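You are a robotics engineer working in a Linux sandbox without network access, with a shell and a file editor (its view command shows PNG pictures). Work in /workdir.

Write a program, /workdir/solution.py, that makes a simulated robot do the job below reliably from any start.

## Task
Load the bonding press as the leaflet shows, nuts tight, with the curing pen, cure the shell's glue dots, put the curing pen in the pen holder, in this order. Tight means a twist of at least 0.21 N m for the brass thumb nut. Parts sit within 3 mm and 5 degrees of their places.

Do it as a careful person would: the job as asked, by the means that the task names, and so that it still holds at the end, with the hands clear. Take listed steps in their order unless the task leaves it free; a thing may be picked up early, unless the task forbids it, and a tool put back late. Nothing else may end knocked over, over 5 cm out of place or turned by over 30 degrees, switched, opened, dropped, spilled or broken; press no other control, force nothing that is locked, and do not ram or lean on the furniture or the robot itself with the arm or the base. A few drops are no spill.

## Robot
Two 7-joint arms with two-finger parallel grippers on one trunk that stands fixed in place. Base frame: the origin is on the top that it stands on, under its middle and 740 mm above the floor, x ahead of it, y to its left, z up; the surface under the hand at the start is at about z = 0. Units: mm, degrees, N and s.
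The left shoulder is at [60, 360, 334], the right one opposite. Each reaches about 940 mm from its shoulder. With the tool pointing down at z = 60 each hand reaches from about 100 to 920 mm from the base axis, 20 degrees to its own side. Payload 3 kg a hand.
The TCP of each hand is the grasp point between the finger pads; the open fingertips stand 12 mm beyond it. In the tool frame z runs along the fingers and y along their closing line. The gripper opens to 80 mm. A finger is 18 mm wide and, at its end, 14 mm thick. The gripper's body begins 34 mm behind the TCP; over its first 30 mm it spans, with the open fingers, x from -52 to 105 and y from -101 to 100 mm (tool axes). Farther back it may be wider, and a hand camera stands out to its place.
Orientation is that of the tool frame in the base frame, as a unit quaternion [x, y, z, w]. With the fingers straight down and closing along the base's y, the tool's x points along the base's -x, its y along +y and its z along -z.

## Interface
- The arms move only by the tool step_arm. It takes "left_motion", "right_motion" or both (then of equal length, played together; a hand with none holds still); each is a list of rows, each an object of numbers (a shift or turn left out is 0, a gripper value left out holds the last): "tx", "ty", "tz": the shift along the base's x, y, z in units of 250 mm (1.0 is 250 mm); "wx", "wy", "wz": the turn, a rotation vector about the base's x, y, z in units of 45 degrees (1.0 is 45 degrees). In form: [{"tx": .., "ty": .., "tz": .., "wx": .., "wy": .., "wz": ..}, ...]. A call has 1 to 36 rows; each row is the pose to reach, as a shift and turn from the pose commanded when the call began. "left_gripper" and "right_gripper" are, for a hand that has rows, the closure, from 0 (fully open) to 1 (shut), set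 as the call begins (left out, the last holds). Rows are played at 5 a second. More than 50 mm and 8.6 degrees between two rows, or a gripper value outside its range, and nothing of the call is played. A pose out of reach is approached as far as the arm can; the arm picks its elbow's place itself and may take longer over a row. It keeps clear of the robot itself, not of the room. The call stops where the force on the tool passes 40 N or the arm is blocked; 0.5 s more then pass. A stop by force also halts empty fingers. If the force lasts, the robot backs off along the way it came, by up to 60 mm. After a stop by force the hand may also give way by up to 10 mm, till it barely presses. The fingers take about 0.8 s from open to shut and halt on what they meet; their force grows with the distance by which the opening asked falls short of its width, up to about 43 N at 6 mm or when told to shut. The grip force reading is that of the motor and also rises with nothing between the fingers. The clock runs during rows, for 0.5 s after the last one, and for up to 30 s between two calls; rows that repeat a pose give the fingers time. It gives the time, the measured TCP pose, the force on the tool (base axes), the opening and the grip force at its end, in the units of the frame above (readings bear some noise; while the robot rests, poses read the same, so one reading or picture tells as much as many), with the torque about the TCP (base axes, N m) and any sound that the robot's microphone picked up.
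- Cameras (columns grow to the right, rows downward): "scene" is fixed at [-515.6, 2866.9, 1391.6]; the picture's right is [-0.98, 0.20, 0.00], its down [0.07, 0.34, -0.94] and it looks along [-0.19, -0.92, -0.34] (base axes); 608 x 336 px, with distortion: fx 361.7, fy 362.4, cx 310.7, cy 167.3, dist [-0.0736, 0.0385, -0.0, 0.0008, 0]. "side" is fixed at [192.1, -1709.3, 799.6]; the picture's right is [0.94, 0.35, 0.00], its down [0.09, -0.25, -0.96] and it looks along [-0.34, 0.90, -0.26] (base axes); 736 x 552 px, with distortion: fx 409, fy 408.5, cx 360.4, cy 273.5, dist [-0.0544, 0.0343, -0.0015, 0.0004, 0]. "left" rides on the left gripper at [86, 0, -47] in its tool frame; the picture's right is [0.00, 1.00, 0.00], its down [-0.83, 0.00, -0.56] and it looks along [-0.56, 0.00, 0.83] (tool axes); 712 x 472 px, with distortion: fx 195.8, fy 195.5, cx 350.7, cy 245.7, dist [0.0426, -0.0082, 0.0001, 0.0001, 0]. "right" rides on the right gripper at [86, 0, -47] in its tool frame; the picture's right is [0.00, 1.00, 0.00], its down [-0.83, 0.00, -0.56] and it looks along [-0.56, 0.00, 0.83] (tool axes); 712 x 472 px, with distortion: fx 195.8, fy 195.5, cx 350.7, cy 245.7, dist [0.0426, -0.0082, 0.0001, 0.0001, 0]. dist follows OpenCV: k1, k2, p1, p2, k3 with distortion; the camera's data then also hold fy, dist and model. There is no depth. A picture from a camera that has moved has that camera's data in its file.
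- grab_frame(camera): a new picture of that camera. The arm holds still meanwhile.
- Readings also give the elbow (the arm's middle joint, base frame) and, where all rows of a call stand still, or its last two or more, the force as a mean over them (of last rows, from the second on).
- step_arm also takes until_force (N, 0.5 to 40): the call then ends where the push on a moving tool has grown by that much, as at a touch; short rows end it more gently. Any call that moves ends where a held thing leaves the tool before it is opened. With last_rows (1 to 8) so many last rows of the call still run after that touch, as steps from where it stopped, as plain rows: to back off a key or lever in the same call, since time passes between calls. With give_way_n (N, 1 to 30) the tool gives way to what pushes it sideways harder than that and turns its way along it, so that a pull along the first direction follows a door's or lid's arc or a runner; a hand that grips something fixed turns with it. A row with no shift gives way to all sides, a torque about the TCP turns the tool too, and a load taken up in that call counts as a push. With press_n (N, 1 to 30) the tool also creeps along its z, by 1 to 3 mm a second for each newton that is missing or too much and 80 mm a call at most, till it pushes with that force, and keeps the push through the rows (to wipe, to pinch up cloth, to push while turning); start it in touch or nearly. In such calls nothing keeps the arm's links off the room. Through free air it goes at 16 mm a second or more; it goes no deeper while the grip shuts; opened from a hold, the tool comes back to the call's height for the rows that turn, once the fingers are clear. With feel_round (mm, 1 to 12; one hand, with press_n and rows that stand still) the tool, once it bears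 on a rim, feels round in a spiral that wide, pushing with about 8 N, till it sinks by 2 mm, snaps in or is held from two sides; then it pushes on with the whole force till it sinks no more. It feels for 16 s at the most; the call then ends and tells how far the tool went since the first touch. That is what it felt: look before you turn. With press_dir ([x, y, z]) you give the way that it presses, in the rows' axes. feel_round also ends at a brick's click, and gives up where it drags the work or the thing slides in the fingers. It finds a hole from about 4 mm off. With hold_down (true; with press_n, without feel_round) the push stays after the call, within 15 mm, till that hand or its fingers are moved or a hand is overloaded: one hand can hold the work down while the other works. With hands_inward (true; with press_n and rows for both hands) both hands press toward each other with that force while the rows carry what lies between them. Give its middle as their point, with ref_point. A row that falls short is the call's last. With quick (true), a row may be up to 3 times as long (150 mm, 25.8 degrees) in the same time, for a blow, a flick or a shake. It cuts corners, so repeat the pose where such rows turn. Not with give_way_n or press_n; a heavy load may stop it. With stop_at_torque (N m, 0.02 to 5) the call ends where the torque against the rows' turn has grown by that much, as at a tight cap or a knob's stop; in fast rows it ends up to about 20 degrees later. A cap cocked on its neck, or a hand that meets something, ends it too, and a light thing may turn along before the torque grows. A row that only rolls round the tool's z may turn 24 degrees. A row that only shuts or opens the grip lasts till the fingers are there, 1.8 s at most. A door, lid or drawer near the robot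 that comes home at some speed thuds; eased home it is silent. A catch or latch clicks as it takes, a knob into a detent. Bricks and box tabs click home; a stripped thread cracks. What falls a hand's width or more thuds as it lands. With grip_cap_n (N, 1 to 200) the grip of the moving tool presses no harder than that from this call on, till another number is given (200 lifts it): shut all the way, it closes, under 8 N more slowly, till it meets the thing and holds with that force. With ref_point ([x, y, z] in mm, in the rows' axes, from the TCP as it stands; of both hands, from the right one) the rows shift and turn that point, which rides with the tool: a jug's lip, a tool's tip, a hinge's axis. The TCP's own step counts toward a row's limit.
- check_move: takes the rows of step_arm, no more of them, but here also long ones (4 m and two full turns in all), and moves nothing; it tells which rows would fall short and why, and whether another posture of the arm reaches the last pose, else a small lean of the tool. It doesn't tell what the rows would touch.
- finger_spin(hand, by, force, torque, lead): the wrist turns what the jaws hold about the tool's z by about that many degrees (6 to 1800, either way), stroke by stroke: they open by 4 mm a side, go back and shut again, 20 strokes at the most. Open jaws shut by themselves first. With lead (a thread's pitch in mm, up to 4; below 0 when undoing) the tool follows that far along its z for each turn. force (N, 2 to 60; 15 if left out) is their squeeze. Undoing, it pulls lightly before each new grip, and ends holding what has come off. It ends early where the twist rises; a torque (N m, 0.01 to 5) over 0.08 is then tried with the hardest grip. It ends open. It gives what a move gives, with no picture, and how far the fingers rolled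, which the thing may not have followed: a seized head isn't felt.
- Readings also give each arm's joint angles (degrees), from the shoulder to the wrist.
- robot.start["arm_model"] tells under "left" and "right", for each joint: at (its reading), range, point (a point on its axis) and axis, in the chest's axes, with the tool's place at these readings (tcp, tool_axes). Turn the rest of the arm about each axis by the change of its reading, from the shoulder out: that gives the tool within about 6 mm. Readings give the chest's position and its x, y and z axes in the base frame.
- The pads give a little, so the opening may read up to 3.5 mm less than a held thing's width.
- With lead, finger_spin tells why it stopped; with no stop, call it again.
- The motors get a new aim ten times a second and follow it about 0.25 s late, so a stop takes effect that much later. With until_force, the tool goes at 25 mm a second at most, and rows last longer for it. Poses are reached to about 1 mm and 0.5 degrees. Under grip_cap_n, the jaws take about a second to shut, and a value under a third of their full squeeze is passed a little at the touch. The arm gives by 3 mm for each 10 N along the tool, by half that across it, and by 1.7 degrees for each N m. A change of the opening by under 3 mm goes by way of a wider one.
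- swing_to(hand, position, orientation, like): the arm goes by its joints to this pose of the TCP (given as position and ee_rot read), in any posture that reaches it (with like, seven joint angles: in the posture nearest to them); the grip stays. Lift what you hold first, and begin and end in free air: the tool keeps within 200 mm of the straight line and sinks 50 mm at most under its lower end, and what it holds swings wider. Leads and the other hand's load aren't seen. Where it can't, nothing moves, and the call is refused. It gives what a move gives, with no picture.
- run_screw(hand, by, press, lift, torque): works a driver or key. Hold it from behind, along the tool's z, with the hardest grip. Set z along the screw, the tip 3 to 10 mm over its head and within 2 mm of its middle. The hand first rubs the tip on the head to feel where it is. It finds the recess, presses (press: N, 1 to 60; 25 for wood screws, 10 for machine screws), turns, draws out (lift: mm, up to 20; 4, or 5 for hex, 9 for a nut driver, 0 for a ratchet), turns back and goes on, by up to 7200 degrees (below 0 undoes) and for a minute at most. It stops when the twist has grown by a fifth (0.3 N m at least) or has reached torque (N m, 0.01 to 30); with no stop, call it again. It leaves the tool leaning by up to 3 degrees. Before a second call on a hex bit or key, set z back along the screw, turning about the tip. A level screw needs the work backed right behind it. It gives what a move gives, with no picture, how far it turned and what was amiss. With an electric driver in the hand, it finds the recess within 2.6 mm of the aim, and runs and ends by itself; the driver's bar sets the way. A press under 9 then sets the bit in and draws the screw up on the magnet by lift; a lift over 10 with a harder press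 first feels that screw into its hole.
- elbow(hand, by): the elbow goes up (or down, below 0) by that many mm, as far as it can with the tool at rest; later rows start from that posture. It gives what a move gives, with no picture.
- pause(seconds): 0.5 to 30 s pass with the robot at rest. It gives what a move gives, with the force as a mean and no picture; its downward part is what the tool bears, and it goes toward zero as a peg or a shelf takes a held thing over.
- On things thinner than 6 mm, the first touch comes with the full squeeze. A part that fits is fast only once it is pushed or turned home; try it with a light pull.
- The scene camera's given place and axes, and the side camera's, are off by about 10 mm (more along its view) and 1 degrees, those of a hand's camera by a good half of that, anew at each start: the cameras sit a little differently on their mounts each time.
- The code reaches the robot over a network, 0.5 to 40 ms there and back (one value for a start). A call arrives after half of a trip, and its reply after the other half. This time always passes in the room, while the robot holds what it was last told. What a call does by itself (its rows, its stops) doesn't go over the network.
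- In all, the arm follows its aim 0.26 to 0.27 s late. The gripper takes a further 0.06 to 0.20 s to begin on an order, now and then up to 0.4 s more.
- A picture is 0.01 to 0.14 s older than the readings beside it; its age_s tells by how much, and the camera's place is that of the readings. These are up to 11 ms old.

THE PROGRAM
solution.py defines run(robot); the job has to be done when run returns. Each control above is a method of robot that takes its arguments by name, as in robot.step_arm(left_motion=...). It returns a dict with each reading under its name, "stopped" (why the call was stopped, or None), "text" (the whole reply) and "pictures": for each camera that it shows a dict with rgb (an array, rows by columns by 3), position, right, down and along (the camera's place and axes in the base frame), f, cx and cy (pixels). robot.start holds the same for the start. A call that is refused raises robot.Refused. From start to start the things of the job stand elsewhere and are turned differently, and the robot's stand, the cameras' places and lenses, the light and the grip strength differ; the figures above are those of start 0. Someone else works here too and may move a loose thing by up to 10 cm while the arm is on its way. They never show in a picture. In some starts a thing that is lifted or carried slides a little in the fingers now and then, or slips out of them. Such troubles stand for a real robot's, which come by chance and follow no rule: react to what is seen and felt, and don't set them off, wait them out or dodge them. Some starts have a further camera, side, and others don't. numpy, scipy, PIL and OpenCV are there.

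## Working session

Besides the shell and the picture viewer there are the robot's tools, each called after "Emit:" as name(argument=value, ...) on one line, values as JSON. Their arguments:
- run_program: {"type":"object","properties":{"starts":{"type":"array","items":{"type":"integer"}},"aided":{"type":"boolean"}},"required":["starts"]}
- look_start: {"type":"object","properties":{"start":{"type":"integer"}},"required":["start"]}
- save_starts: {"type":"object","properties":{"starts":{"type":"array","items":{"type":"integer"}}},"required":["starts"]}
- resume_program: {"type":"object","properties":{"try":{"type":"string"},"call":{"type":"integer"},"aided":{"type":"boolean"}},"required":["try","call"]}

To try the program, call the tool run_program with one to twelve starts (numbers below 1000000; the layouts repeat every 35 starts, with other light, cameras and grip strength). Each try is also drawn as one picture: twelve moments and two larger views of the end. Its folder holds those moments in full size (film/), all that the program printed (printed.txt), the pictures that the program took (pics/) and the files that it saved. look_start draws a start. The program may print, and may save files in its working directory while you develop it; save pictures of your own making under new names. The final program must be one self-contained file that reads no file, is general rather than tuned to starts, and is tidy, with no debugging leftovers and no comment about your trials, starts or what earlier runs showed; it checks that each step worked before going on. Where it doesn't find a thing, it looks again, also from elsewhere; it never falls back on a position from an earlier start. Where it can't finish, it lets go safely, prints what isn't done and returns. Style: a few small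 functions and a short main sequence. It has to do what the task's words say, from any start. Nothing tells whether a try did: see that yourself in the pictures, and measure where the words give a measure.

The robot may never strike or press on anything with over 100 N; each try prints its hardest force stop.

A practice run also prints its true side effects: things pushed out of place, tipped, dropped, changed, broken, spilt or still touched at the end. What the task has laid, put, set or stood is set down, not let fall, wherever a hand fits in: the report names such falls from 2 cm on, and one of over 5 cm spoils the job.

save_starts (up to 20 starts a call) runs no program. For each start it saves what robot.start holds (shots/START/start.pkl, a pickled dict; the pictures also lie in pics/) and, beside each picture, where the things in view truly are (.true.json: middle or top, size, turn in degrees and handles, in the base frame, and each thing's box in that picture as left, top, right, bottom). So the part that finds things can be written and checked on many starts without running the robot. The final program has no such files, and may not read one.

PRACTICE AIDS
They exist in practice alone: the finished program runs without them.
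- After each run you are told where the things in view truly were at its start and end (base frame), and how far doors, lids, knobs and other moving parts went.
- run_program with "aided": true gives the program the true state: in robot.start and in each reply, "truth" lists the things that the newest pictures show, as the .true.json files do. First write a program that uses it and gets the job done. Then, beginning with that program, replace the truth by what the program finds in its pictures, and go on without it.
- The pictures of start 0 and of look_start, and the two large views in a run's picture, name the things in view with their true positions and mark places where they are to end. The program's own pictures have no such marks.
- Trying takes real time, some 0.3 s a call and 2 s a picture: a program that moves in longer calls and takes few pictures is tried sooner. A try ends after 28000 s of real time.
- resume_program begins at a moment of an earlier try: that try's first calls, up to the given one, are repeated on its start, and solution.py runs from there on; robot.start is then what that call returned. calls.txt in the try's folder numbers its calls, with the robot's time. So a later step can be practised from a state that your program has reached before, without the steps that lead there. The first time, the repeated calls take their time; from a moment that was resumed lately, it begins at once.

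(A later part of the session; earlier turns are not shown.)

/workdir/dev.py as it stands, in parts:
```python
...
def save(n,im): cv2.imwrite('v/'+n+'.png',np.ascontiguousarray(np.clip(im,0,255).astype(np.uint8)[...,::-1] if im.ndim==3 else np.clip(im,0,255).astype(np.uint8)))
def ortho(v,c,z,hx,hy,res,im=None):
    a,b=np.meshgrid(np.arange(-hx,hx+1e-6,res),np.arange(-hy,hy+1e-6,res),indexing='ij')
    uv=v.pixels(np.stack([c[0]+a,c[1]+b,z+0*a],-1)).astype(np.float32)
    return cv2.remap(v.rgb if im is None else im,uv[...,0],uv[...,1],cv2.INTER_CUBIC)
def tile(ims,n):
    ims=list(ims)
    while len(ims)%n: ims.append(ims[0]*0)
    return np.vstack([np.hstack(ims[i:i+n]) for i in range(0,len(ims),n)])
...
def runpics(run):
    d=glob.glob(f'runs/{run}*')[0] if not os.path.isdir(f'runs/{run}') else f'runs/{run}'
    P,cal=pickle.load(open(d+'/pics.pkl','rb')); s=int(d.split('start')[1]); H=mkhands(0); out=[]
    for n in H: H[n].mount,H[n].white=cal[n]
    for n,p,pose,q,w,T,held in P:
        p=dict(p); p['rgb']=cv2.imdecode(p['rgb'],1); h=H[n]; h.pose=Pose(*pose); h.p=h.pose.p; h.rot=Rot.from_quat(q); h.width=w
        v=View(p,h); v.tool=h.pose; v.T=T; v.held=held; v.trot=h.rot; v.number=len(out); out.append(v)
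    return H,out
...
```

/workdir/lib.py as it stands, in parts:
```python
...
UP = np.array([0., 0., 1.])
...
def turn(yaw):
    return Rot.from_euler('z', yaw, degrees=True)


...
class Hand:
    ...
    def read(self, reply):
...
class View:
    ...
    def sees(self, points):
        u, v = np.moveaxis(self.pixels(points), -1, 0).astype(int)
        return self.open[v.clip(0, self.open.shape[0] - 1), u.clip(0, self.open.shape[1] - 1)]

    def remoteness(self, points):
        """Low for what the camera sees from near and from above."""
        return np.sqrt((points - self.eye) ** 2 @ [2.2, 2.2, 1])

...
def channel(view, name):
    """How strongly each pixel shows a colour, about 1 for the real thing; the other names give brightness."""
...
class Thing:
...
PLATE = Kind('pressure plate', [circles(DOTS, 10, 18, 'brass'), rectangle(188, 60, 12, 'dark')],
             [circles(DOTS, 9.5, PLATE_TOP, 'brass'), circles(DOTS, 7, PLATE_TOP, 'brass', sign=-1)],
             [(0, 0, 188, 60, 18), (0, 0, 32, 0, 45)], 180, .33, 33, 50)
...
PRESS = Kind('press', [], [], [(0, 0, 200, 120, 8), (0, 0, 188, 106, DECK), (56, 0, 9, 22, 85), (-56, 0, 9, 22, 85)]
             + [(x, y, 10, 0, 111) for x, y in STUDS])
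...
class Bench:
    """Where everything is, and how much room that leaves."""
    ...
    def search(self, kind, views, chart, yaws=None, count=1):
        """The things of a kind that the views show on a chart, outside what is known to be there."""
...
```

View /workdir/v/a.png

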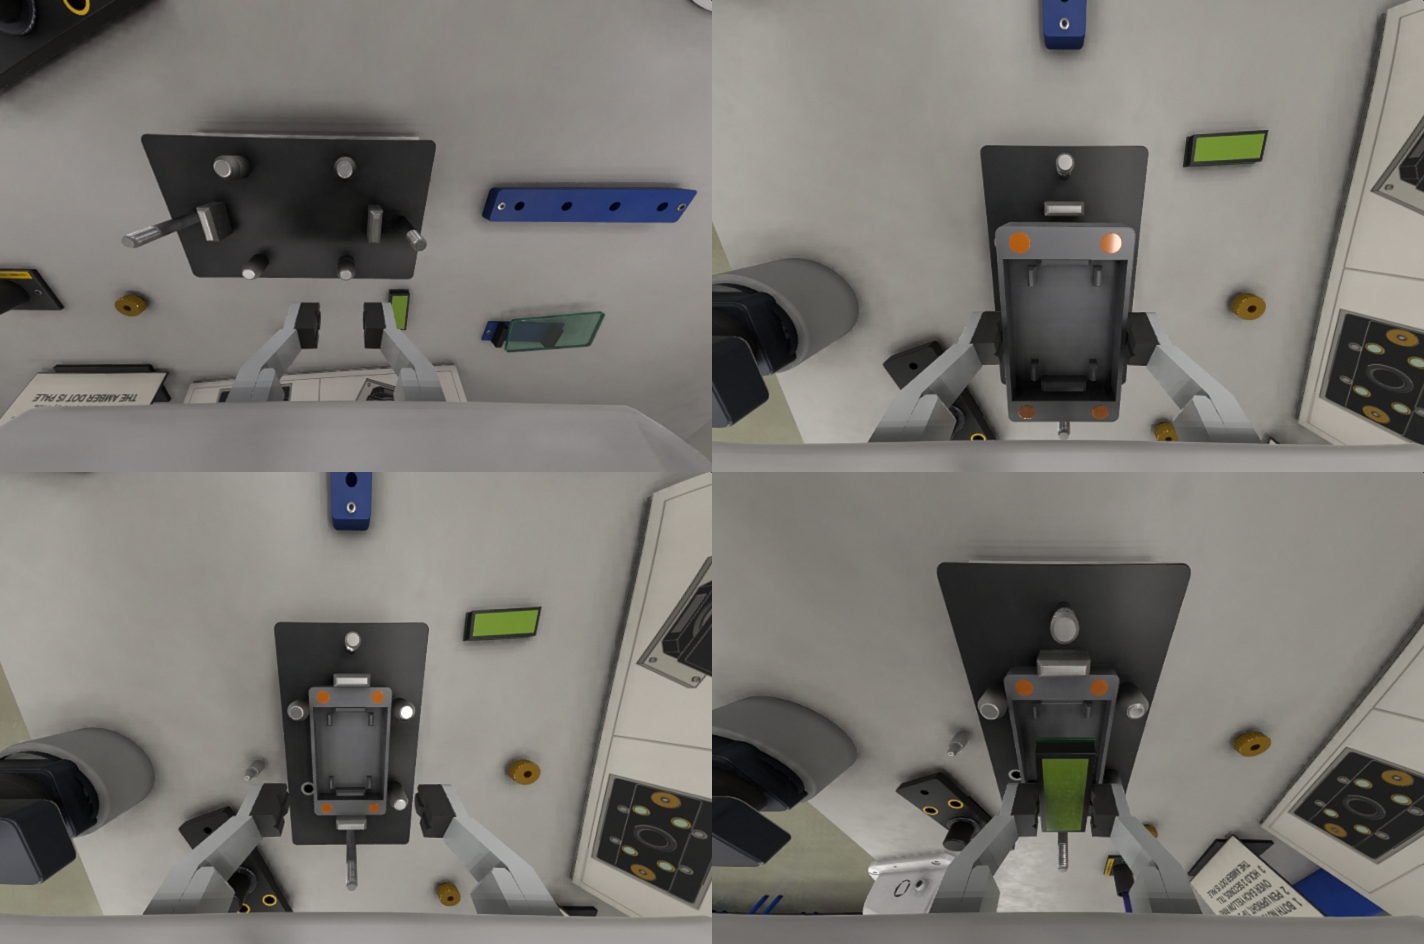

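```bash
cd /workdir; ./lg 038_start38 "load pressure" 230 | cut -c1-230 | head -120
```

```text
  527 load pressure plate
  527  choose <plate [ 284.7 -285.4    0. ] y137.0 s0.42 m0.68> [<plate [274.8 -50.1  81. ] y90.0>] []
  527   -> [l w52 (284.7,-285.4,38.0 y-113 l0)->(274.8,-50.1,119.0 y-90 l-0)] 
  530    ->  <plate [ 284.9 -285.1    0. ] y136.9 s0.42 m0.68>TRUE[285.0, -285.0, 23.0] y137.0 t0 z[0.0, 45.0]
  542   ->  width 31.7
  545    ->  #57 w31.7 held [-0.2  0.  38.1] centre [273.6 -48.2 154.5] TRUE[273.0, -48.0, 154.0] y90.0 t0 z[132.0, 177.0]
  552   STOP l (276.3,-50.3,126.5 y-160 l0) F [-0.3, 0.8, -2.1] 13 :  
  552    ->  #58 w31.7 held [-0.2  0.  38.1] centre [276.1 -50.3 110.9] TRUE[276.0, -50.0, 111.0] y90.0 t0 z[88.0, 133.0]
  556   STOP l (276.0,-50.1,119.3 y-160 l1) F [0.4, 0.6, -2.6] 5  sank
  556   -> True (276.0,-50.1,119.3 y-160 l1) F[0.4, 0.6, -2.6]
  560   -> <plate [275.8 -50.2  81. ] y89.9 s0.74 m0.00> off [ 1.  -0.1  0. ] TRUE[276.0, -50.0, 103.0] y90.0 t0 z[81.0, 126.0]
  560 choose <nut [492.2  -7.4   0. ] s0.73 m0.61> [<nut [274.8  27.9 106. ]>] [ ]
  560  -> [l w46 (492.2,-7.4,16.0 y-20 l0)->(274.8,27.9,122.0 y-90 l-0)] 
  565   ->  <nut [491.6  -6.7   0. ] s0.73 m0.61>TRUE[493.0, -7.0, 7.0] y-57.0 t0 z[0.0, 14.0]
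  581  find_near thumb nut [491.6  -6.7   0. ]
  598    -> [<nut [434.7  42.9   0. ] s0.64 m0.85>] 
  598    -> [<nut [ 230.2 -101.7   64. ] s0.52 m0.42>] 
  598    -> [] 
  598    -> [] 
  598    -> [<nut [273.4 -92.4  98.7] s0.42 m0.31>] 
  598  !! take the fingers did not get hold of the thumb nut
  598 choose <nut [434.7  42.9   0. ] s0.64 m0.85> [<nut [274.8  27.9 106. ]>] [ ]
  598  -> [l w46 (434.7,42.9,16.0 y-120 l0)->(274.8,27.9,122.0 y-90 l-0)] 
  601   ->  <nut [434.4  44.3   0. ] s0.64 m0.85>TRUE[434.0, 44.0, 7.0] y-57.0 t0 z[0.0, 14.0]
  613  ->  width 26.9
  616   ->  #65 w26.9 held [-0.2  0.  15.9] centre [273.9  26.3 150. ] TRUE[274.0, 25.0, 150.0] y-26.0 t0 z[143.0, 157.0]
  622  STOP l (275.1,28.9,122.3 y-90 l0) F [0.0, 0.2, 0.8] 5 :  
  622  -> True (275.1,28.9,122.3 y-90 l0) F[0.0, 0.2, 0.8]
  622 spin left <nut [274.8  27.9 106. ]> 1080
  687  SPUN (275.1,28.0,117.9 y120 l-0) rolled 1050.0 strokes 7 [37.4, 0.7, 19.5, 157.0, -0.4, 22.6, -182.8] [0.0, 0.0, 0.0] 
  695  ->  <nut [274.8  27.9 101.7]>TRUE[275.0, 28.0, 110.0] y5.0 t0 z[103.0, 117.0] j7 -50.9
  695 choose <nut [ 430.4 -501.2    0. ] s0.69 m0.68> [<nut [ 274.8 -128.1  106. ]>] [ ]
  706  -> [r w46 (430.4,-501.2,16.0 y90 l0)->(274.8,-128.1,122.0 y90 l-0)] 
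  712   ->  <nut [ 431.3 -502.3    0. ] s0.69 m0.68>TRUE[431.0, -501.0, 7.0] y55.0 t0 z[0.0, 14.0]
  726  ->  width 27.0
  730   ->  #68 w26.5 held [ 0.2  0.  15.9] centre [ 275.4 -127.2  148.9] TRUE[275.0, -126.0, 149.0] y45.0 t0 z[142.0, 156.0]
  736  STOP r (275.0,-128.8,122.7 y90 l-0) F [-0.1, -0.4, -0.1] 5 :  
  736  -> True (275.0,-128.8,122.7 y90 l-0) F[-0.1, -0.4, -0.1]
  736 spin right <nut [ 274.8 -128.1  106. ]> 1080
  802  SPUN (275.1,-128.1,118.2 y-50 l-1) rolled 1040.0 strokes 7 [26.7, -11.3, 24.4, 170.8, 11.6, 20.4, 90.2] [-0.01, 0.02, 0.01] 
  809  ->  <nut [ 274.8 -128.1  102.1]>TRUE[275.0, -128.0, 110.0] y85.0 t0 z[103.0, 117.0] j7 -33.3
  809 choose <nut [ 274.8 -128.1  102.1]> [<nut [ 274.8 -128.1  102.1]>] [ ]
  818  -> [l w46 (274.8,-128.1,118.1 y-110 l0)->(274.8,-128.1,118.1 y-120 l-0)] 
  836 spin left <nut [ 274.8 -128.1  102.1]> 900.00
  900  SPUN (275.1,-127.6,113.9 y-111 l1) rolled 900.0 strokes 7 [44.7, 19.8, 20.8, 130.1, -13.4, 32.8, -35.1] [-0.02, -0.02, 0.0] 
  904  ->  <nut [ 274.8 -128.1   97.1]>TRUE[275.0, -128.0, 107.0] y-96.0 t0 z[100.0, 114.0] j7 -44.4
  904 choose <nut [274.8  27.9 101.7]> [<nut [274.8  27.9 101.7]>] [ ]
  904  -> [l w46 (274.8,27.9,117.7 y-100 l0)->(274.8,27.9,117.7 y-90 l-0)] 
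  918 spin left <nut [274.8  27.9 101.7]> 777.60
  970  SPUN (275.1,28.2,116.4 y-158 l-0) rolled 778.0 strokes 6 [28.7, 1.2, 28.0, 156.7, -1.6, 23.0, -100.0] [0.05, -0.02, -0.04] 
  976  ->  <nut [274.8  27.9  98.8]>TRUE[275.0, 28.0, 107.0] y-53.0 t0 z[100.0, 114.0] j7 -47.1
  976 choose <nut [274.8  27.9  98.8]> [<nut [274.8  27.9  98.8]>] [ ]
  976  -> [l w46 (274.8,27.9,114.8 y-100 l0)->(274.8,27.9,114.8 y-90 l-0)] 
  988 spin left <nut [274.8  27.9  98.8]> 900
 1047  SPUN (275.0,28.3,112.8 y103 l0) rolled 900.0 strokes 6 [18.8, 1.9, 37.5, 157.2, -3.1, 21.2, -197.4] [0.0, 0.01, 0.01] 
 1055  ->  <nut [274.8  27.9  97.7]>TRUE[275.0, 28.0, 106.0] y-131.0 t0 z[99.0, 113.0] j7 -56.5
 1055 choose <nut [274.8  27.9  97.7]> [<nut [274.8  27.9  97.7]>] [ ]
 1055  -> [l w46 (274.8,27.9,113.7 y-100 l0)->(274.8,27.9,113.7 y-90 l-0)] 
 1068 spin left <nut [274.8  27.9  97.7]> 900
 1073  SPUN (274.1,27.5,112.5 y-136 l0) rolled 20.0 strokes 1 [-22.3, 7.6, 75.2, 157.1, -21.1, 21.2, -63.8] [0.02, -0.03, -0.02] 
 1073  STOP l (274.1,27.5,112.5 y-136 l0) F [-1.1, 3.9, 1.2] the force on the tool passed its limit at 40 N (the readings are from after the stop) 
 1076  STOP l (275.9,27.6,124.9 y-136 l-0) F [-0.5, -0.8, 0.0] 1 : the held thing left the tool 
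 1078  -> the force on the tool passed its limit at 40 N (the readings are from after the stop); the commanded pose is now the measured one <nut [274.8  27.9  97.6]>TRUE[275.0, 28.0, 106.0] y-131.0 t0 z[99.0, 113.0] j7 -48.9
 1078 choose <nut [274.8  27.9  97.6]> [<nut [274.8  27.9  97.6]>] [ ]
 1078  -> [l w46 (274.8,27.9,113.6 y-100 l0)->(274.8,27.9,113.6 y-90 l-0)] 
 1091 spin left <nut [274.8  27.9  97.6]> 900
 1160  SPUN (275.0,28.1,117.1 y121 l-1) rolled 861.0 strokes 8 [-53.4, -2.4, 111.7, 156.7, 5.9, 23.1, -186.7] [0.01, -0.01, 0.01] 
 1167  ->  <nut [274.8  27.9  97.4]>TRUE[275.0, 28.0, 106.0] y-134.0 t0 z[99.0, 113.0] j7 -54.7
 1167 choose <nut [274.8  27.9  97.4]> [<nut [274.8  27.9  97.4]>] [ ]
 1167  -> [l w46 (274.8,27.9,113.4 y-100 l0)->(274.8,27.9,113.4 y-90 l-0)] 
 1180 spin left <nut [274.8  27.9  97.4]> 900
 1240  SPUN (274.7,24.9,112.7 y120 l0) rolled 681.0 strokes 7 [-52.9, -5.4, 113.1, 156.4, 13.9, 21.8, -192.4] [-0.01, 0.02, 0.03] 
 1247  ->  <nut [274.8  27.9  97.2]>TRUE[275.0, 28.0, 106.0] y-136.0 t0 z[98.0, 113.0] j7 -54.4
 1261 END 1074
```

```bash
cd /workdir; for s in 35 36 37 40 41 42 44; do echo == $s; grep -A2 "SPUN" runs/038_start$s/log.txt | grep "SPUN\|TRUE\|STOP" | grep -v "left the tool" | sed 's/; the commanded pose is now the measured one//; s/(the readings are from after the stop)//; s/the twist at the wrist//; s/the force on the tool//' | tail -n +5 | grep -v STOP | cut -c1-190; done
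```

```text
== 35
  886  SPUN (275.2,128.0,115.1 y-20 l-0) rolled 670.0 strokes 5 [80.5, 18.7, -13.7, 130.9, 8.2, 31.0, 80.8] [0.01, -0.01, -0.04] 
  893  ->  <nut [274.8 128.5  99.2]>TRUE[275.0, 128.0, 107.0] y-57.0 t0 z[100.0, 114.0] j7 -42.8
  968  SPUN (275.0,-28.4,114.1 y79 l0) rolled 922.0 strokes 7 [35.2, 1.5, 21.6, 156.9, -0.1, 22.1, -21.7] [0.0, 0.05, -0.03] 
  972  ->  <nut [274.8 -27.5  98.6]>TRUE[275.0, -28.0, 107.0] y-86.0 t0 z[100.0, 114.0] j7 -43.8
 1052  SPUN (275.2,-28.3,112.5 y-40 l0) rolled 860.0 strokes 8 [34.0, 1.9, 22.6, 156.8, -1.4, 21.9, 97.8] [0.02, 0.02, 0.02] 
 1059  ->  <nut [274.8 -27.5  97.1]>TRUE[275.0, -28.0, 105.0] y-105.0 t0 z[98.0, 112.0] j7 -41.8
 1086  SPUN (275.0,-28.3,111.4 y57 l-0) rolled 39.0 strokes 2 [47.1, 1.8, 9.8, 157.2, -0.7, 20.8, 0.8] [0.0, 0.02, 0.0] 
 1090  ->  rose to the torque asked for <nut [274.8 -27.5  97.1]>TRUE[275.0, -28.0, 105.0] y-106.0 t0 z[98.0, 112.0] j7 -44.3
 1166  SPUN (275.5,128.4,114.6 y-162 l-0) rolled 502.0 strokes 7 [31.1, 22.3, 33.7, 130.0, -21.9, 33.2, -117.0] [0.03, -0.01, 0.0] 
 1172  ->  <nut [274.8 128.5  98.9]>TRUE[275.0, 128.0, 107.0] y-180.0 t0 z[100.0, 114.0] j7 -48.4
 1192  SPUN (275.0,128.8,114.8 y101 l-0) rolled 2.0 strokes 2 [41.9, 20.0, 23.4, 130.5, -14.9, 31.8, -24.2] [-0.02, 0.0, -0.02] 
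 1196  ->  rose to the torque asked for <nut [274.8 128.5  99. ]>TRUE[275.0, 128.0, 107.0] y178.0 t0 z[100.0, 114.0] j7 -44.3
 1267  SPUN (275.1,-28.5,111.7 y93 l-0) rolled 355.0 strokes 7 [28.5, 2.0, 28.0, 157.3, -2.4, 20.9, -34.2] [0.03, -0.01, -0.1] 
 1346  SPUN (275.1,-27.7,114.8 y89 l0) rolled 419.0 strokes 7 [27.5, 1.4, 29.1, 157.1, -2.4, 21.8, -30.1] [0.0, -0.02, 0.0] 
 1350  ->  <nut [274.8 -27.5  97.5]>TRUE[275.0, -28.0, 105.0] y-106.0 t0 z[98.0, 113.0] j7 -45.1
 1421  SPUN (275.0,-29.2,112.5 y89 l0) rolled 489.0 strokes 7 [27.8, 1.7, 28.6, 157.2, -2.6, 21.3, -30.4] [0.01, 0.0, 0.04] 
 1425  ->  <nut [274.8 -27.5  97. ]>TRUE[275.0, -28.0, 105.0] y-106.0 t0 z[98.0, 113.0] j7 -45.0
 1447  SPUN (275.1,-27.1,112.7 y87 l-0) rolled 11.0 strokes 2 [29.3, 1.9, 27.4, 157.1, -1.7, 21.0, -28.5] [0.02, 0.0, -0.02] 
 1451  ->  rose to the torque asked for <nut [274.8 -27.5  97.5]>TRUE[275.0, -28.0, 105.0] y-106.0 t0 z[98.0, 113.0] j7 -44.8
== 36
  689  SPUN (274.7,128.1,114.2 y2 l-0) rolled 828.0 strokes 6 [75.6, 18.6, -8.9, 130.5, 4.4, 31.7, 61.5] [-0.01, -0.02, 0.0] 
  695  ->  <nut [275.1 128.3  98.5]>TRUE[275.0, 128.0, 107.0] y146.0 t0 z[100.0, 114.0] j7 -42.2
  761  SPUN (274.9,-28.0,113.8 y6 l-0) rolled 814.0 strokes 6 [37.8, 1.5, 18.9, 157.1, -2.6, 21.6, 53.2] [0.0, -0.02, 0.01] 
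  767  ->  <nut [274.9 -27.7  99.2]>TRUE[275.0, -28.0, 107.0] y-150.0 t0 z[100.0, 114.0] j7 -43.4
  845  SPUN (274.5,-28.1,112.9 y65 l1) rolled 816.0 strokes 7 [33.2, 1.8, 23.5, 156.8, -2.0, 22.2, -6.1] [-0.04, -0.01, -0.03] 
  850  ->  <nut [274.9 -27.7  97.8]>TRUE[275.0, -28.0, 106.0] y142.0 t0 z[98.0, 113.0] j7 -43.8
  904  SPUN (275.0,-28.2,112.8 y123 l-1) rolled 118.0 strokes 6 [33.1, 1.6, 23.6, 157.5, 0.5, 20.5, -67.0] [-0.02, 0.02, 0.0] 
  908  ->  rose to the torque asked for <nut [274.9 -27.7  97.5]>TRUE[275.0, -28.0, 106.0] y141.0 t0 z[98.0, 113.0] j7 -45.7
  983  SPUN (275.3,128.2,113.7 y58 l-0) rolled 654.0 strokes 7 [53.1, 18.8, 12.6, 130.8, -7.7, 31.0, 14.0] [0.01, 0.03, -0.01] 
  989  ->  <nut [275.1 128.3  98. ]>TRUE[275.0, 128.0, 106.0] y45.0 t0 z[99.0, 113.0] j7 -43.1
 1015  SPUN (275.0,128.7,114.4 y88 l0) rolled 21.0 strokes 2 [49.9, 19.1, 15.7, 130.5, -9.8, 31.6, -15.2] [0.02, -0.01, 0.03] 
 1019  ->  rose to the torque asked for <nut [275.1 128.3  98. ]>TRUE[275.0, 128.0, 106.0] y45.0 t0 z[99.0, 113.0] j7 -44.3
 1097  SPUN (274.8,-27.8,112.5 y124 l-0) rolled 325.0 strokes 9 [31.7, 1.8, 24.9, 157.3, -1.4, 20.9, -65.8] [0.0, 0.02, 0.0] 
 1101  ->  rose to the torque asked for <nut [274.9 -27.7  97.6]>TRUE[275.0, -28.0, 106.0] y141.0 t0 z[99.0, 113.0] j7 -45.7
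== 37
  882  SPUN (274.9,-127.9,116.7 y69 l-0) rolled 900.0 strokes 6 [2.8, 39.2, 62.9, 127.2, -52.6, 46.0, -189.3] [0.0, 0.0, 0.0] 
  889  ->  <nut [ 275.1 -128.4   98.6]>TRUE[275.0, -128.0, 107.0] y56.0 t0 z[100.0, 114.0] j7 -62.6
  956  SPUN (274.9,27.9,115.0 y-99 l0) rolled 742.0 strokes 6 [21.2, 1.6, 35.4, 156.8, -2.8, 22.4, -39.6] [-0.01, 0.0, 0.02] 
  960  ->  <nut [275.1  27.6  99.7]>TRUE[275.0, 28.0, 107.0] y-45.0 t0 z[100.0, 114.0] j7 -45.4
  992  SPUN (275.0,27.9,114.8 y-99 l-0) rolled 202.0 strokes 3 [23.1, 1.3, 33.5, 157.4, -1.9, 21.2, -40.9] [0.03, 0.01, -0.01] 
  996  ->  <nut [275.1  27.6  99.2]>TRUE[275.0, 28.0, 107.0] y136.0 t0 z[100.0, 114.0] j7 -44.5
 1036  SPUN (274.5,27.5,114.8 y-152 l-0) rolled 271.0 strokes 4 [23.0, 1.4, 33.7, 157.3, -2.1, 21.4, -93.6] [-0.01, 0.0, -0.03] 
 1041  ->  rose to the torque asked for <nut [275.1  27.6  98.1]>TRUE[275.0, 28.0, 106.0] y-136.0 t0 z[99.0, 113.0] j7 -47.1
 1085  SPUN (275.1,-127.9,114.1 y-91 l-0) rolled 218.0 strokes 4 [32.1, 21.8, 32.7, 130.4, -21.6, 32.5, -10.1] [0.05, 0.0, 0.01] 
 1089  ->  rose to the torque asked for <nut [ 275.1 -128.4   98.4]>TRUE[275.0, -128.0, 106.0] y-46.0 t0 z[99.0, 113.0] j7 -43.2
 1116  SPUN (275.0,27.9,114.1 y-123 l-0) rolled 21.0 strokes 2 [14.8, 1.8, 41.6, 157.1, -3.5, 21.5, -63.8] [0.0, 0.02, -0.03] 
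 1121  ->  rose to the torque asked for <nut [275.1  27.6  98. ]>TRUE[275.0, 28.0, 106.0] y-136.0 t0 z[99.0, 113.0] j7 -46.2
== 40
  719  SPUN (275.0,127.9,113.9 y-35 l-0) rolled 1044.0 strokes 7 [81.2, 18.9, -14.3, 130.8, 8.6, 31.2, 95.1] [-0.02, -0.03, -0.02] 
  727  ->  <nut [275.  127.9  98.5]>TRUE[275.0, 128.0, 106.0] y78.0 t0 z[99.0, 113.0] j7 -42.0
  793  SPUN (274.9,-27.7,113.7 y100 l0) rolled 720.0 strokes 6 [37.5, 1.5, 19.3, 157.0, -2.0, 21.6, -41.3] [0.02, 0.0, 0.04] 
  797  ->  <nut [274.8 -28.1 100.4]>TRUE[275.0, -28.0, 107.0] y-4.0 t0 z[100.0, 114.0] j7 -45.2
  840  SPUN (274.9,-27.9,115.5 y64 l0) rolled 396.0 strokes 4 [33.2, 1.2, 23.6, 157.1, -1.6, 21.9, -5.4] [-0.03, 0.0, 0.01] 
  844  ->  <nut [274.8 -28.1  98.5]>TRUE[275.0, -28.0, 106.0] y-40.0 t0 z[99.0, 113.0] j7 -44.2
  870  SPUN (274.9,-27.9,113.8 y87 l0) rolled 11.0 strokes 2 [37.1, 1.5, 19.7, 157.1, -1.3, 21.5, -29.3] [0.02, 0.01, 0.0] 
  874  ->  rose to the torque asked for <nut [274.8 -28.1  98.6]>TRUE[275.0, -28.0, 106.0] y-47.0 t0 z[99.0, 113.0] j7 -44.6
  945  SPUN (274.8,127.9,113.2 y-179 l0) rolled 529.0 strokes 7 [32.7, 22.0, 32.1, 130.1, -21.5, 32.9, -100.3] [-0.02, 0.01, 0.0] 
  950  ->  <nut [275.  127.9  98.8]>TRUE[275.0, 128.0, 106.0] y21.0 t0 z[99.0, 113.0] j7 -47.6
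  977  SPUN (274.9,128.6,114.4 y94 l0) rolled 1.0 strokes 2 [43.4, 19.9, 22.1, 130.3, -15.1, 32.2, -16.5] [-0.02, -0.02, 0.02] 
  981  ->  rose to the torque asked for <nut [275.  127.9  99. ]>TRUE[275.0, 128.0, 106.0] y20.0 t0 z[99.0, 113.0] j7 -44.2
 1008  SPUN (275.0,-28.1,113.8 y86 l0) rolled 2.0 strokes 2 [31.0, 1.6, 25.6, 157.0, -2.4, 21.9, -27.2] [0.01, -0.02, -0.04] 
 1012  ->  rose to the torque asked for <nut [274.8 -28.1  98.5]>TRUE[275.0, -28.0, 106.0] y-47.0 t0 z[99.0, 113.0] j7 -45.0
== 41
  856  SPUN (275.0,127.9,114.8 y1 l0) rolled 648.0 strokes 5 [76.0, 18.4, -9.4, 130.9, 6.3, 31.1, 60.3] [0.03, 0.01, -0.01] 
  862  ->  <nut [275.  128.3 100.1]>TRUE[275.0, 128.0, 107.0] y-80.0 t0 z[100.0, 114.0] j7 -41.3
  895  SPUN (274.9,128.3,114.6 y-34 l0) rolled 324.0 strokes 3 [79.8, 18.7, -13.0, 130.9, 8.7, 31.0, 94.1] [-0.03, 0.03, 0.04] 
  903  ->  <nut [275.  128.3  98.1]>TRUE[275.0, 128.0, 106.0] y-47.0 t0 z[99.0, 113.0] j7 -41.6
  978  SPUN (275.4,-28.1,115.3 y-9 l0) rolled 1008.0 strokes 7 [36.6, 1.1, 20.2, 157.6, 0.4, 20.6, 65.3] [0.0, -0.02, 0.02] 
  985  ->  <nut [274.9 -27.7  98.4]>TRUE[275.0, -28.0, 106.0] y134.0 t0 z[99.0, 113.0] j7 -43.3
 1024  SPUN (274.7,-27.9,113.9 y136 l0) rolled 194.0 strokes 4 [39.5, 1.4, 17.4, 157.1, -1.6, 21.5, -78.0] [0.03, 0.02, -0.06] 
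 1029  ->  rose to the torque asked for <nut [274.9 -27.7  97.4]>TRUE[275.0, -28.0, 106.0] y-57.0 t0 z[99.0, 113.0] j7 -45.6
 1104  SPUN (275.1,128.0,114.0 y26 l0) rolled 599.0 strokes 6 [61.1, 18.4, 4.9, 130.7, -2.5, 31.2, 42.4] [0.01, 0.01, -0.02] 
 1109  ->  <nut [275.  128.3  98.6]>TRUE[275.0, 128.0, 106.0] y-140.0 t0 z[99.0, 113.0] j7 -42.2
 1132  SPUN (275.1,128.9,113.9 y81 l0) rolled 22.0 strokes 2 [55.5, 18.8, 10.4, 130.5, -6.8, 31.3, -9.8] [0.0, -0.01, -0.01] 
 1137  ->  rose to the torque asked for <nut [275.  128.3  97.8]>TRUE[275.0, 128.0, 106.0] y-140.0 t0 z[99.0, 113.0] j7 -44.9
 1179  SPUN (275.7,-28.6,114.2 y137 l-0) rolled 143.0 strokes 4 [38.3, 1.3, 18.4, 157.3, -0.4, 21.2, -80.2] [0.02, 0.0, -0.02] 
 1184  ->  rose to the torque asked for <nut [274.9 -27.7  98. ]>TRUE[275.0, -28.0, 106.0] y-57.0 t0 z[99.0, 113.0] j7 -45.8
== 42
  724  SPUN (275.0,-127.9,116.2 y177 l-0) rolled 972.0 strokes 7 [16.5, 28.0, 48.4, 128.2, -34.4, 38.8, -92.9] [-0.02, 0.0, -0.01] 
  729  ->  <nut [ 275.1 -127.9   98.8]>TRUE[275.0, -128.0, 106.0] y-28.0 t0 z[99.0, 113.0] j7 -49.8
  806  SPUN (274.9,28.1,116.3 y119 l0) rolled 1040.0 strokes 7 [20.1, 1.0, 36.6, 157.3, -2.8, 21.7, -181.4] [0.01, 0.03, 0.03] 
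  814  ->  <nut [275.1  28.1  99. ]>TRUE[275.0, 28.0, 106.0] y-173.0 t0 z[99.0, 113.0] j7 -53.7
  831  SPUN (275.1,27.8,115.8 y-123 l-0) rolled 20.0 strokes 1 [-12.2, 2.7, 67.8, 157.1, -6.1, 21.8, -61.5] [0.01, -0.09, -0.04] 
  836  ->  passed its limit at 40 N  <nut [275.1  28.1  98.4]>TRUE[275.0, 28.0, 106.0] y162.0 t0 z[99.0, 113.0] j7 -49.6
  855  SPUN (275.5,28.5,113.6 y-141 l-0) rolled 41.0 strokes 1 [-50.2, -4.9, 109.8, 156.6, 12.5, 22.7, -93.6] [-0.02, -0.04, -0.04] 
  860  ->  passed its limit at 40 N  <nut [275.1  28.1  98.6]>TRUE[275.0, 28.0, 106.0] y114.0 t0 z[99.0, 113.0] j7 -46.9
  908  SPUN (275.0,27.4,114.5 y-89 l0) rolled 344.0 strokes 5 [-35.4, -15.8, 99.8, 155.1, 35.8, 26.7, -57.5] [-0.01, 0.0, 0.01] 
  912  ->  rose to the torque asked for <nut [275.1  28.1  98.6]>TRUE[275.0, 28.0, 106.0] y48.0 t0 z[99.0, 113.0] j7 -46.9
  963  SPUN (275.5,-128.7,114.0 y-47 l0) rolled 232.0 strokes 6 [-48.3, -43.3, 114.6, 126.2, 56.1, 49.0, -17.5] [-0.01, 0.04, 0.0] 
  967  ->  rose to the torque asked for <nut [ 275.1 -127.9   98.3]>TRUE[275.0, -128.0, 106.0] y-120.0 t0 z[99.0, 113.0] j7 -41.2
  990  SPUN (274.8,27.3,115.1 y-118 l0) rolled 17.0 strokes 2 [-37.4, -12.5, 100.5, 155.5, 29.7, 25.6, -82.2] [0.03, 0.01, 0.01] 
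  995  ->  rose to the torque asked for <nut [275.1  28.1  98.3]>TRUE[275.0, 28.0, 106.0] y48.0 t0 z[99.0, 113.0] j7 -51.3
== 44
  811  SPUN (275.3,-28.1,114.7 y-8 l0) rolled 1008.0 strokes 7 [35.2, 1.2, 21.6, 157.5, -0.1, 20.7, 64.9] [0.02, 0.01, -0.02] 
  818  ->  <nut [275.4 -27.9  98.2]>TRUE[275.0, -28.0, 106.0] y137.0 t0 z[99.0, 113.0] j7 -42.3
  883  SPUN (274.9,128.1,114.1 y88 l1) rolled 742.0 strokes 6 [69.6, 18.4, -3.2, 130.3, 0.7, 32.1, -21.8] [-0.02, 0.01, 0.0] 
  887  ->  <nut [275.5 128.1  99.6]>TRUE[275.0, 128.0, 107.0] y-128.0 t0 z[100.0, 114.0] j7 -43.6
  939  SPUN (274.8,128.1,113.3 y79 l0) rolled 441.0 strokes 5 [66.4, 18.4, -0.1, 130.8, 0.0, 31.0, -12.7] [-0.02, 0.0, -0.03] 
  944  ->  rose to the torque asked for <nut [275.5 128.1  97.4]>TRUE[275.0, 128.0, 106.0] y-174.0 t0 z[99.0, 113.0] j7 -44.1
  986  SPUN (274.9,-27.9,113.3 y118 l0) rolled 216.0 strokes 4 [45.4, 1.5, 11.5, 157.1, -1.3, 21.4, -59.9] [-0.02, 0.0, 0.0] 
  990  ->  rose to the torque asked for <nut [275.4 -27.9  98. ]>TRUE[275.0, -28.0, 106.0] y46.0 t0 z[99.0, 113.0] j7 -45.4
 1047  SPUN (275.8,127.4,113.5 y-38 l-0) rolled 321.0 strokes 6 [99.1, 21.8, -31.6, 130.2, 21.1, 32.9, 89.7] [-0.01, 0.02, 0.01] 
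 1055  ->  rose to the torque asked for <nut [275.5 128.1  97.5]>TRUE[275.0, 128.0, 106.0] y-174.0 t0 z[99.0, 113.0] j7 -40.1
```

```bash
cd /workdir; cat h_probe.py; grep -h -i "probe" -A12 runs/029_start11/log.txt | head -40; grep -l "PROBE\|probe" runs/*/log.txt | head
```

```text
def probe(w):
    for nut in w.bench.placed(NUT):
        g = w.choose(nut, [nut], HOLDS[NUT]); h = g.hand
        w.fly(h, g.take.shifted(40 * UP), g.hold.wide); h.look(); say('PROBE before', truth_of(NUT, nut.p))
        w.close_on(h, g.take, g.hold); h.step([{}] * 3)
        y0 = h.pose.yaw; t0 = h.reply[h.name + '_torque'][2]
        for k in range(14):
            h.step(h.rows([h.pose._replace(yaw=h.pose.yaw - .6)] * 2))
            t = h.reply[h.name + '_torque'][2] - t0
            say('PROBE', round(wrap(h.pose.yaw - y0), 1), round(t, 3))
            if abs(t) > .4: break
        w.let_go(h, 40); h.look(); say('PROBE after', truth_of(NUT, nut.p))
    w.finish()
 1331 PROBE before TRUE[225.0, -78.0, 106.0] y-178.0 t0 z[99.0, 113.0]
 1341 PROBE -0.6 -0.04
 1342 PROBE -0.8 0.11
 1343 PROBE -1.2 0.12
 1344 PROBE -1.9 0.19
 1345 PROBE -2.5 0.17
 1346 PROBE -3.3 0.12
 1346 PROBE -4.0 -0.1
 1348 PROBE -4.4 0.16
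 1348 PROBE -5.1 -0.01
 1349 PROBE -5.6 0.04
 1350 PROBE -6.4 0.0
 1351 PROBE -6.9 0.01
 1352 PROBE -7.6 0.09
 1353 PROBE -8.2 0.01
 1356 PROBE after TRUE[225.0, -78.0, 106.0] y-178.0 t0 z[99.0, 113.0]
 1356 choose <nut [225.   77.7  98.9]> [<nut [225.   77.7  98.9]>] [ ]
 1365  -> [r w46 (225.0,77.7,114.9 y105 l0)->(225.0,77.7,114.9 y90 l-0)] 
 1374 PROBE before TRUE[225.0, 78.0, 106.0] y-140.0 t0 z[99.0, 113.0]
 1388 PROBE -0.2 0.18
 1388 PROBE -0.6 0.18
 1389 PROBE -1.5 0.04
 1390 PROBE -1.8 0.18
 1391 PROBE -2.6 0.13
 1392 PROBE -3.0 0.11
 1393 PROBE -3.8 0.06
 1394 PROBE -4.2 0.1
 1396 PROBE -5.2 0.03
 1397 PROBE -5.6 0.0
 1398 PROBE -5.9 0.1
 1399 PROBE -6.8 0.11
 1400 PROBE -7.3 0.12
 1401 PROBE -8.1 0.05
 1405 PROBE after TRUE[225.0, 78.0, 106.0] y-140.0 t0 z[99.0, 113.0]
 1412 END 1245
runs/029_start11/log.txt
runs/029_start5/log.txt
```

```bash
cd /workdir; ./lg 038_start56 "load shell" 200 | head -70; ./lg 038_start39 "load display" 200 | head -40
```

```text
  333 load shell
  333  choose <shell [327.4  17.1   0. ] y98.1 s0.60 m0.76> [<shell [224.9  99.8  64. ] y90.0>] [ ]
  333  bring_out <shell [327.4  17.1   0. ] y98.1 s0.60 m0.76>
  333   choose <shell [327.4  17.1   0. ] y98.1 s0.60 m0.76> [<shell [ 340.  -100.1    0. ] y90.0>] [    ]
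  333    -> [l w66 (330.9,-7.7,16.0 y-82 l30)->(262.3,-157.8,16.0 y-135 l30)] 
  339     ->  <shell [327.7  17.6   0. ] y98.1 s0.60 m0.76>TRUE[328.0, 18.0, 7.0] y98.0 t0 z[0.0, 13.0]
  346    STOP l (330.2,-7.5,21.9 y-82 l30) F [0.3, 0.4, 0.0] 5 :  
  349    find_near shell [327.7  17.6   0. ]
  358      -> [<shell [327.5  17.2   0. ] y98.0 s0.78 m0.80>] 
  358      -> [] 
  358      -> [] 
  358      -> [] 
  358      -> [] 
  358    !! take the fingers did not get hold of the shell
  358   !! bring_out the fingers did not get hold of the shell
  358  !! load the fingers did not get hold of the shell
  358 load shell
  358  choose <shell [327.5  17.2   0. ] y98.0 s0.78 m0.80> [<shell [224.9  99.8  64. ] y90.0>] [ ]
  358  bring_out <shell [327.5  17.2   0. ] y98.0 s0.78 m0.80>
  358   choose <shell [327.5  17.2   0. ] y98.0 s0.78 m0.80> [<shell [ 340.  -100.1    0. ] y90.0>] [    ]
  358    -> [l w66 (331.0,-7.5,16.0 y-82 l30)->(262.3,-157.8,16.0 y-135 l30)] 
  362     ->  <shell [327.2  17.5   0. ] y97.9 s0.78 m0.80>TRUE[328.0, 18.0, 7.0] y98.0 t0 z[0.0, 13.0]
  369    STOP l (331.3,-7.0,22.5 y-82 l30) F [-0.3, -0.7, 0.0] 5 :  
  372    find_near shell [327.2  17.5   0. ]
  381      -> [<shell [327.4  17.2   0. ] y98.0 s0.77 m0.81>] 
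  381      -> [] 
  381      -> [] 
  381      -> [] 
  381      -> [] 
  381    !! take the fingers did not get hold of the shell
  381   !! bring_out the fingers did not get hold of the shell
  381  !! load the fingers did not get hold of the shell
  381 load shell
  381  choose <shell [327.4  17.2   0. ] y98.0 s0.77 m0.81> [<shell [224.9  99.8  64. ] y90.0>] [ ]
  381  bring_out <shell [327.4  17.2   0. ] y98.0 s0.77 m0.81>
  381   choose <shell [327.4  17.2   0. ] y98.0 s0.77 m0.81> [<shell [ 340.  -100.1    0. ] y90.0>] [    ]
  381   slide <shell [327.4  17.2   0. ] y98.0 s0.77 m0.81> [ 20.  -34.6   0. ]
  392     ->  <shell [327.5  17.3   0. ] y98.0 s0.77 m0.81>TRUE[328.0, 18.0, 7.0] y98.0 t0 z[0.0, 13.0]
  397    STOP l (332.6,-28.6,25.2 y-82 l0) F [-0.5, 0.3, 0.5] 9 :  
  402    -> True 
  402   find_near shell [341.5  -6.9   0. ]
  411     -> [<shell [347.6 -16.2   0. ] y98.0 s0.74 m0.79>] 
  411     -> [] 
  411     -> [] 
  411     -> [] 
  411     -> [] 
  411   -> True 
  411  choose <shell [347.6 -16.2   0. ] y98.0 s0.74 m0.79> [<shell [224.9  99.8  64. ] y90.0>] [ ]
  411   -> [l w76 (347.6,-16.2,16.0 y-82 l10)->(224.9,99.8,80.0 y-90 l10)] 
  414    ->  <shell [347.6 -16.2   0. ] y98.0 s0.74 m0.79>TRUE[348.0, -16.0, 7.0] y98.0 t0 z[0.0, 13.0]
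  418   STOP l (347.8,-16.5,31.9 y-82 l10) F [0.3, 0.0, 0.7] 3 :  
  421   find_near shell [347.6 -16.2   0. ]
  431     -> [<shell [347.7 -16.4   0. ] y98.0 s0.79 m0.81>] 
  431     -> [] 
  431     -> [] 
  431     -> [] 
  431     -> [] 
  431   !! take the fingers did not get hold of the shell
  431  !! load the fingers did not get hold of the shell
  431 load shell
  431  choose <shell [347.7 -16.4   0. ] y98.0 s0.79 m0.81> [<shell [224.9  99.8  64. ] y90.0>] [ ]
  431   -> [l w76 (347.7,-16.4,16.0 y-82 l10)->(224.9,99.8,80.0 y-90 l10)] 
  433    ->  <shell [347.6 -16.2   0. ] y98.1 s0.79 m0.81>TRUE[348.0, -16.0, 7.0] y98.0 t0 z[0.0, 13.0]
  439   STOP l (347.6,-16.1,31.5 y-82 l10) F [-0.5, 0.5, 2.4] 3 :  
  442   find_near shell [347.6 -16.2   0. ]
  452     -> [<shell [347.7 -16.4   0. ] y98.0 s0.77 m0.81>] 
  452     -> [] 
  452     -> [] 
  452     -> [] 
  452     -> [] 
  297 load display
  297  choose <display [  8.4 241.2   0. ] y61.7 s0.71 m0.77> [<display [174.8  50.5  67. ] y90.0>] [ ]
  297  bring_out <display [  8.4 241.2   0. ] y61.7 s0.71 m0.77>
  297   choose <display [  8.4 241.2   0. ] y61.7 s0.71 m0.77> [<display [340.  115.2   0. ] y135.0>] [     ]
  297   -> False 
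  297  !! load no hand can get at the display
  318 END 433
```

```bash
cd /workdir; ./lg 038_start56 . 200 | sed -n '1,50p' | grep -v "^ *[0-9]* *-> \[\]" | cut -c1-200; for s in 35 37 38 39 40 41 42 44; do grep -c survey runs/038_start$s/log.txt; done
```

```text
    0 get_bearings
    2  survey [[45 330 20] [18 480 15] [0 330 20] [-14 480 15] [-45 520 15] [-40 330 20]]
   50   -> [#0 #1 #2 #3 #4 #5] 
   91   -> [<leaflet [468.9 118.6   0. ] y-89.6 s0.53 m0.56>] 
   91   -> [<card [ 485.5 -235.     0. ] y-90.0 s0.79 m1.14>] 
   91   -> [<pen [ 339.7 -270.7    0. ] s0.72 m0.58>] 
   91   -> [<shell [327.4  17.3   0. ] y98.0 s0.69 m0.75>] 
   91   -> [<display [168.5 240.6   0. ] y157.0 s0.55 m0.75>] 
   91   -> [<nut [ 232.7 -252.     0. ] s0.81 m0.82> <nut [  85.1 -168.4    0. ] s0.66 m0.82>] 
   91   -> [<glass [325.  420.2   0.5] y79.3 t2.5 s0.36 m0.44>] 
   91   -> [<pin [396.4 100.5   0. ] s0.98 m0.89> <pin [382.4 147.5   0. ] s0.96 m0.89> <pin [106.  -46.3   0. ] s0.75 m0.89> <pin [510.7 444.1   0. ] s0.70 m0.81>] 
   91  survey [[60 300 25] [30 400 10] [5 500 5] [-20 270 30] [-30 470 5] [-60 400 15]]
  159   -> [#22 #23 #24 #25 #26 #27] 
  159   -> [<leaflet [468.6 118.7   0. ] y-89.6 s0.52 m0.51>] 
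  159   -> [<card [ 485.6 -235.4    0. ] y-90.0 s0.81 m1.11>] 
  159   -> [<pen [ 339.6 -270.5    0. ] s0.74 m0.63>] 
  159   -> [<shell [327.4  17.1   0. ] y98.1 s0.60 m0.76>] 
  159   -> [<display [168.5 240.3   0. ] y156.5 s0.51 m0.70>] 
  159   -> [<nut [ 232.9 -251.8    0. ] s0.77 m0.83> <nut [  85.  -168.3    0. ] s0.62 m0.84>] 
  159   -> [<glass [325.4 420.7   0.6] y79.6 t0.7 s0.40 m0.52>] 
  159   -> [<pin [396.4 100.6   0. ] s0.97 m0.89> <pin [382.2 147.6   0. ] s0.93 m0.89> <pin [511.7 444.    0. ] s0.85 m0.89> <pin [105.7 -46.8   0. ] s0.83 m0.89>] 
  159  ->  <press [224.9  99.8   0. ] y90.0>
<leaflet [468.6 118.7   0. ] y-89.6 s0.52 m0.51>
<card [ 485.6 -235.4    0. ] y-90.0 s0.81 m1.11>
<holder [ 339.9 -270.4    0. ] y0.0>
<pen [ 339.9 -270.4    6. ] s0.77 m0.00>
<shell [327.4  17.1   0. ] y98.1 s0.60 m0.76>
<display [168.5 240.3   0. ] y156.5 s0.51 m0.70>
<nut [ 232.9 -251.8    0. ] s0.77 m0.83>
<nut [  85.  -168.3    0. ] s0.62 m0.84>
<glass [325.4 420.7   0.6] y79.6 t0.7 s0.40 m0.52>
<pin [396.4 100.6   0. ] s0.97 m0.89>
<pin [382.2 147.6   0. ] s0.93 m0.89>
<pin [511.7 444.    0. ] s0.85 m0.89>
<pin [105.7 -46.8   0. ] s0.83 m0.89>[array([-0.6,  2.9, -7. , -0.2, -0.1,  0.9]), array([ 2.4,  3.6, 11.8, -0.1,  0.4, -0.1])](np.float64(0.055549859823258885), np.float64(0.0), 15, 16)
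  159 load pin
  159  choose <pin [382.2 147.6   0. ] s0.93 m0.89> [<pin [188.4 135.8  54. ]>] [  ]
  159   -> [r w30 (382.2,147.6,24.0 y140 l10)->(188.4,135.8,78.0 y-180 l10)] 
  190    ->  <pin [382.6 147.3   0. ] s0.93 m0.89>TRUE[383.0, 148.0, 16.0] y-5.0 t0 z[0.0, 31.0]
  199   ->  width 13.0
  202    ->  #37 w13.0 held [-4.6  0.  23.5] centre [188.3 134.4 109.4] TRUE[188.0, 134.0, 110.0] y35.0 t1 z[94.0, 125.0]
  209   STOP r (188.9,136.5,77.8 y-180 l10) F [1.2, 0.6, 0.4] 9 :  
  209   -> True (188.9,136.5,77.8 y-180 l10) F[1.2, 0.6, 0.4]
  212   -> <pin [188.5 136.   54. ] s1.00 m0.00> off [0.1 0.1 0. ] TRUE[188.0, 136.0, 70.0] y35.0 t0 z[54.0, 85.0]
  212  choose <pin [396.4 100.6   0. ] s0.97 m0.89> [<pin [261.4 135.8  54. ]>] [  ]
  212   -> [r w30 (396.4,100.6,24.0 y20 l10)->(188.4,63.8,78.0 y120 l10)] 
2
2
1
1
1
1
1
1
```

```bash
cd /workdir; cat > t_stock.py <<'E'
from dev import *
def stock(run, second=False):
    H,V=runpics(run)
    txt=open(glob.glob(f'runs/{run}')[0]+'/log.txt').read()
    import re
    m=re.search(r'<press \[ *([-\d.]+) +([-\d.]+) .*?y([-\d.]+)',txt); p=np.array([float(m[1]),float(m[2]),0]); yaw=float(m[3])
    b=Bench(Thing(PRESS,p,turn(yaw)),list(H.values()))
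    return H,V,b
E
python -u - <<'E'
from t_stock import *
for s in (35,36,37,38,39,40,41,42,44,56):
    H,V,b=stock(f'038_start{s}')
    b.search(PLATE,V[:14],b.top)
    print(s,[(t.p[:2].round(),round(t.yaw),round(t.score,2),round(t.mark,2)) for t in b.log], H['left'].white, H['right'].white)
    if s==56:
        t=b.log[0]; vs=sorted([v for v in V[:14] if v.sees(t.p+UP*18)],key=lambda v:v.remoteness(t.p))[:4]
        ims=[ortho(v,t.p,17.7,50,110,.5) for v in vs]+[np.dstack([ortho(v,t.p,17.7,50,110,.5,channel(v,'brass')*200)]*3) for v in vs]
        save('a',tile(ims,4))
E
./lg 038_start35 . 150 | sed -n '3,14p'
```

```text
35 [(array([ 357., -159.]), 97, np.float32(0.29), 0.56), (array([ 369., -249.]), 98, np.float32(0.16), 0.3), (array([347., -70.]), 97, np.float32(0.14), 0.25)] [161. 160. 146.] [147. 143. 132.]
36 [(array([ 137., -142.]), 111, np.float32(0.37), 0.54), (array([ 168., -227.]), 110, np.float32(0.23), 0.25), (array([105., -59.]), 111, np.float32(0.17), 0.24)] [149. 145. 138.] [139. 135. 130.]
37 [(array([ 458., -381.]), 95, np.float32(0.32), 0.56), (array([ 451., -291.]), 95, np.float32(0.16), 0.24)] [127. 127. 123.] [128. 133. 133.]
38 [(array([ 285., -285.]), 137, np.float32(0.42), 0.68), (array([ 351., -347.]), 138, np.float32(0.24), 0.33), (array([ 219., -224.]), 137, np.float32(0.17), 0.28)] [132. 127. 117.] [132. 133. 126.]
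39 [(array([ 189., -152.]), 68, np.float32(0.47), 0.53), (array([ 156., -236.]), 69, np.float32(0.23), 0.25), (array([222., -69.]), 68, np.float32(0.22), 0.24)] [154. 148. 144.] [139. 137. 135.]
40 [(array([ 168., -138.]), 169, np.float32(0.42), 0.63), (array([ 256., -155.]), 169, np.float32(0.23), 0.27), (array([  79., -120.]), 169, np.float32(0.21), 0.28)] [125. 125. 116.] [132. 130. 121.]
41 [(array([ 244., -239.]), 85, np.float32(0.44), 0.63), (array([ 234., -328.]), 83, np.float32(0.21), 0.29), (array([ 251., -149.]), 85, np.float32(0.2), 0.23)] [132. 128. 122.] [148.5 139.  132. ]
42 [(array([ 264., -362.]), 93, np.float32(0.5), 0.56), (array([ 269., -452.]), 92, np.float32(0.24), 0.27), (array([ 260., -272.]), 93, np.float32(0.24), 0.26)] [157. 154. 149.] [147. 145. 140.]
44 [(array([ 175., -180.]), 74, np.float32(0.49), 0.55), (array([ 151., -266.]), 74, np.float32(0.26), 0.25), (array([199., -93.]), 74, np.float32(0.23), 0.25)] [138. 138. 127.] [143. 137. 125.]
56 [(array([414., -39.]), 92, np.float32(0.33), 0.49), (array([ 418., -129.]), 93, np.float32(0.17), 0.23)] [128. 128. 123.] [142. 142. 135.]
   50   -> [#0 #1 #2 #3 #4 #5] 
   93   -> [<leaflet [543.4  39.6   0. ] y-96.3 s0.51 m0.42>] 
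   93   -> [<card [ 535.  -284.4    0. ] y-90.0 s0.65 m0.90>] 
   93   -> [<pen [ 389.6 -319.7    0. ] s0.63 m0.69>] 
   93   -> [] 
   93   -> [<shell [577.7 338.5   0. ] y128.8 s0.64 m0.58>] 
   93   -> [<display [413.4  86.1   0. ] y91.7 s0.43 m0.67>] 
   93   -> [<nut [384.4  15.5   0. ] s0.62 m0.73> <nut [ 441.2 -108.7    0. ] s0.64 m0.64>] 
   93   -> [<glass [495.8 326.4  13.8] y87.1 t0.5 s0.48 m0.60>] 
   93   -> [<pin [363.6 172.3   0. ] s0.94 m0.89> <pin [387.9 208.4   0. ] s0.94 m0.89> <pin [316.2 431.5   0. ] s0.86 m0.89> <pin [144.4 114.6   0. ]
   93   -> [] 
   93  survey [[60 300 25] [30 400 10] [5 500 5] [-20 270 30] [-30 470 5] [-60 400 15]]
```

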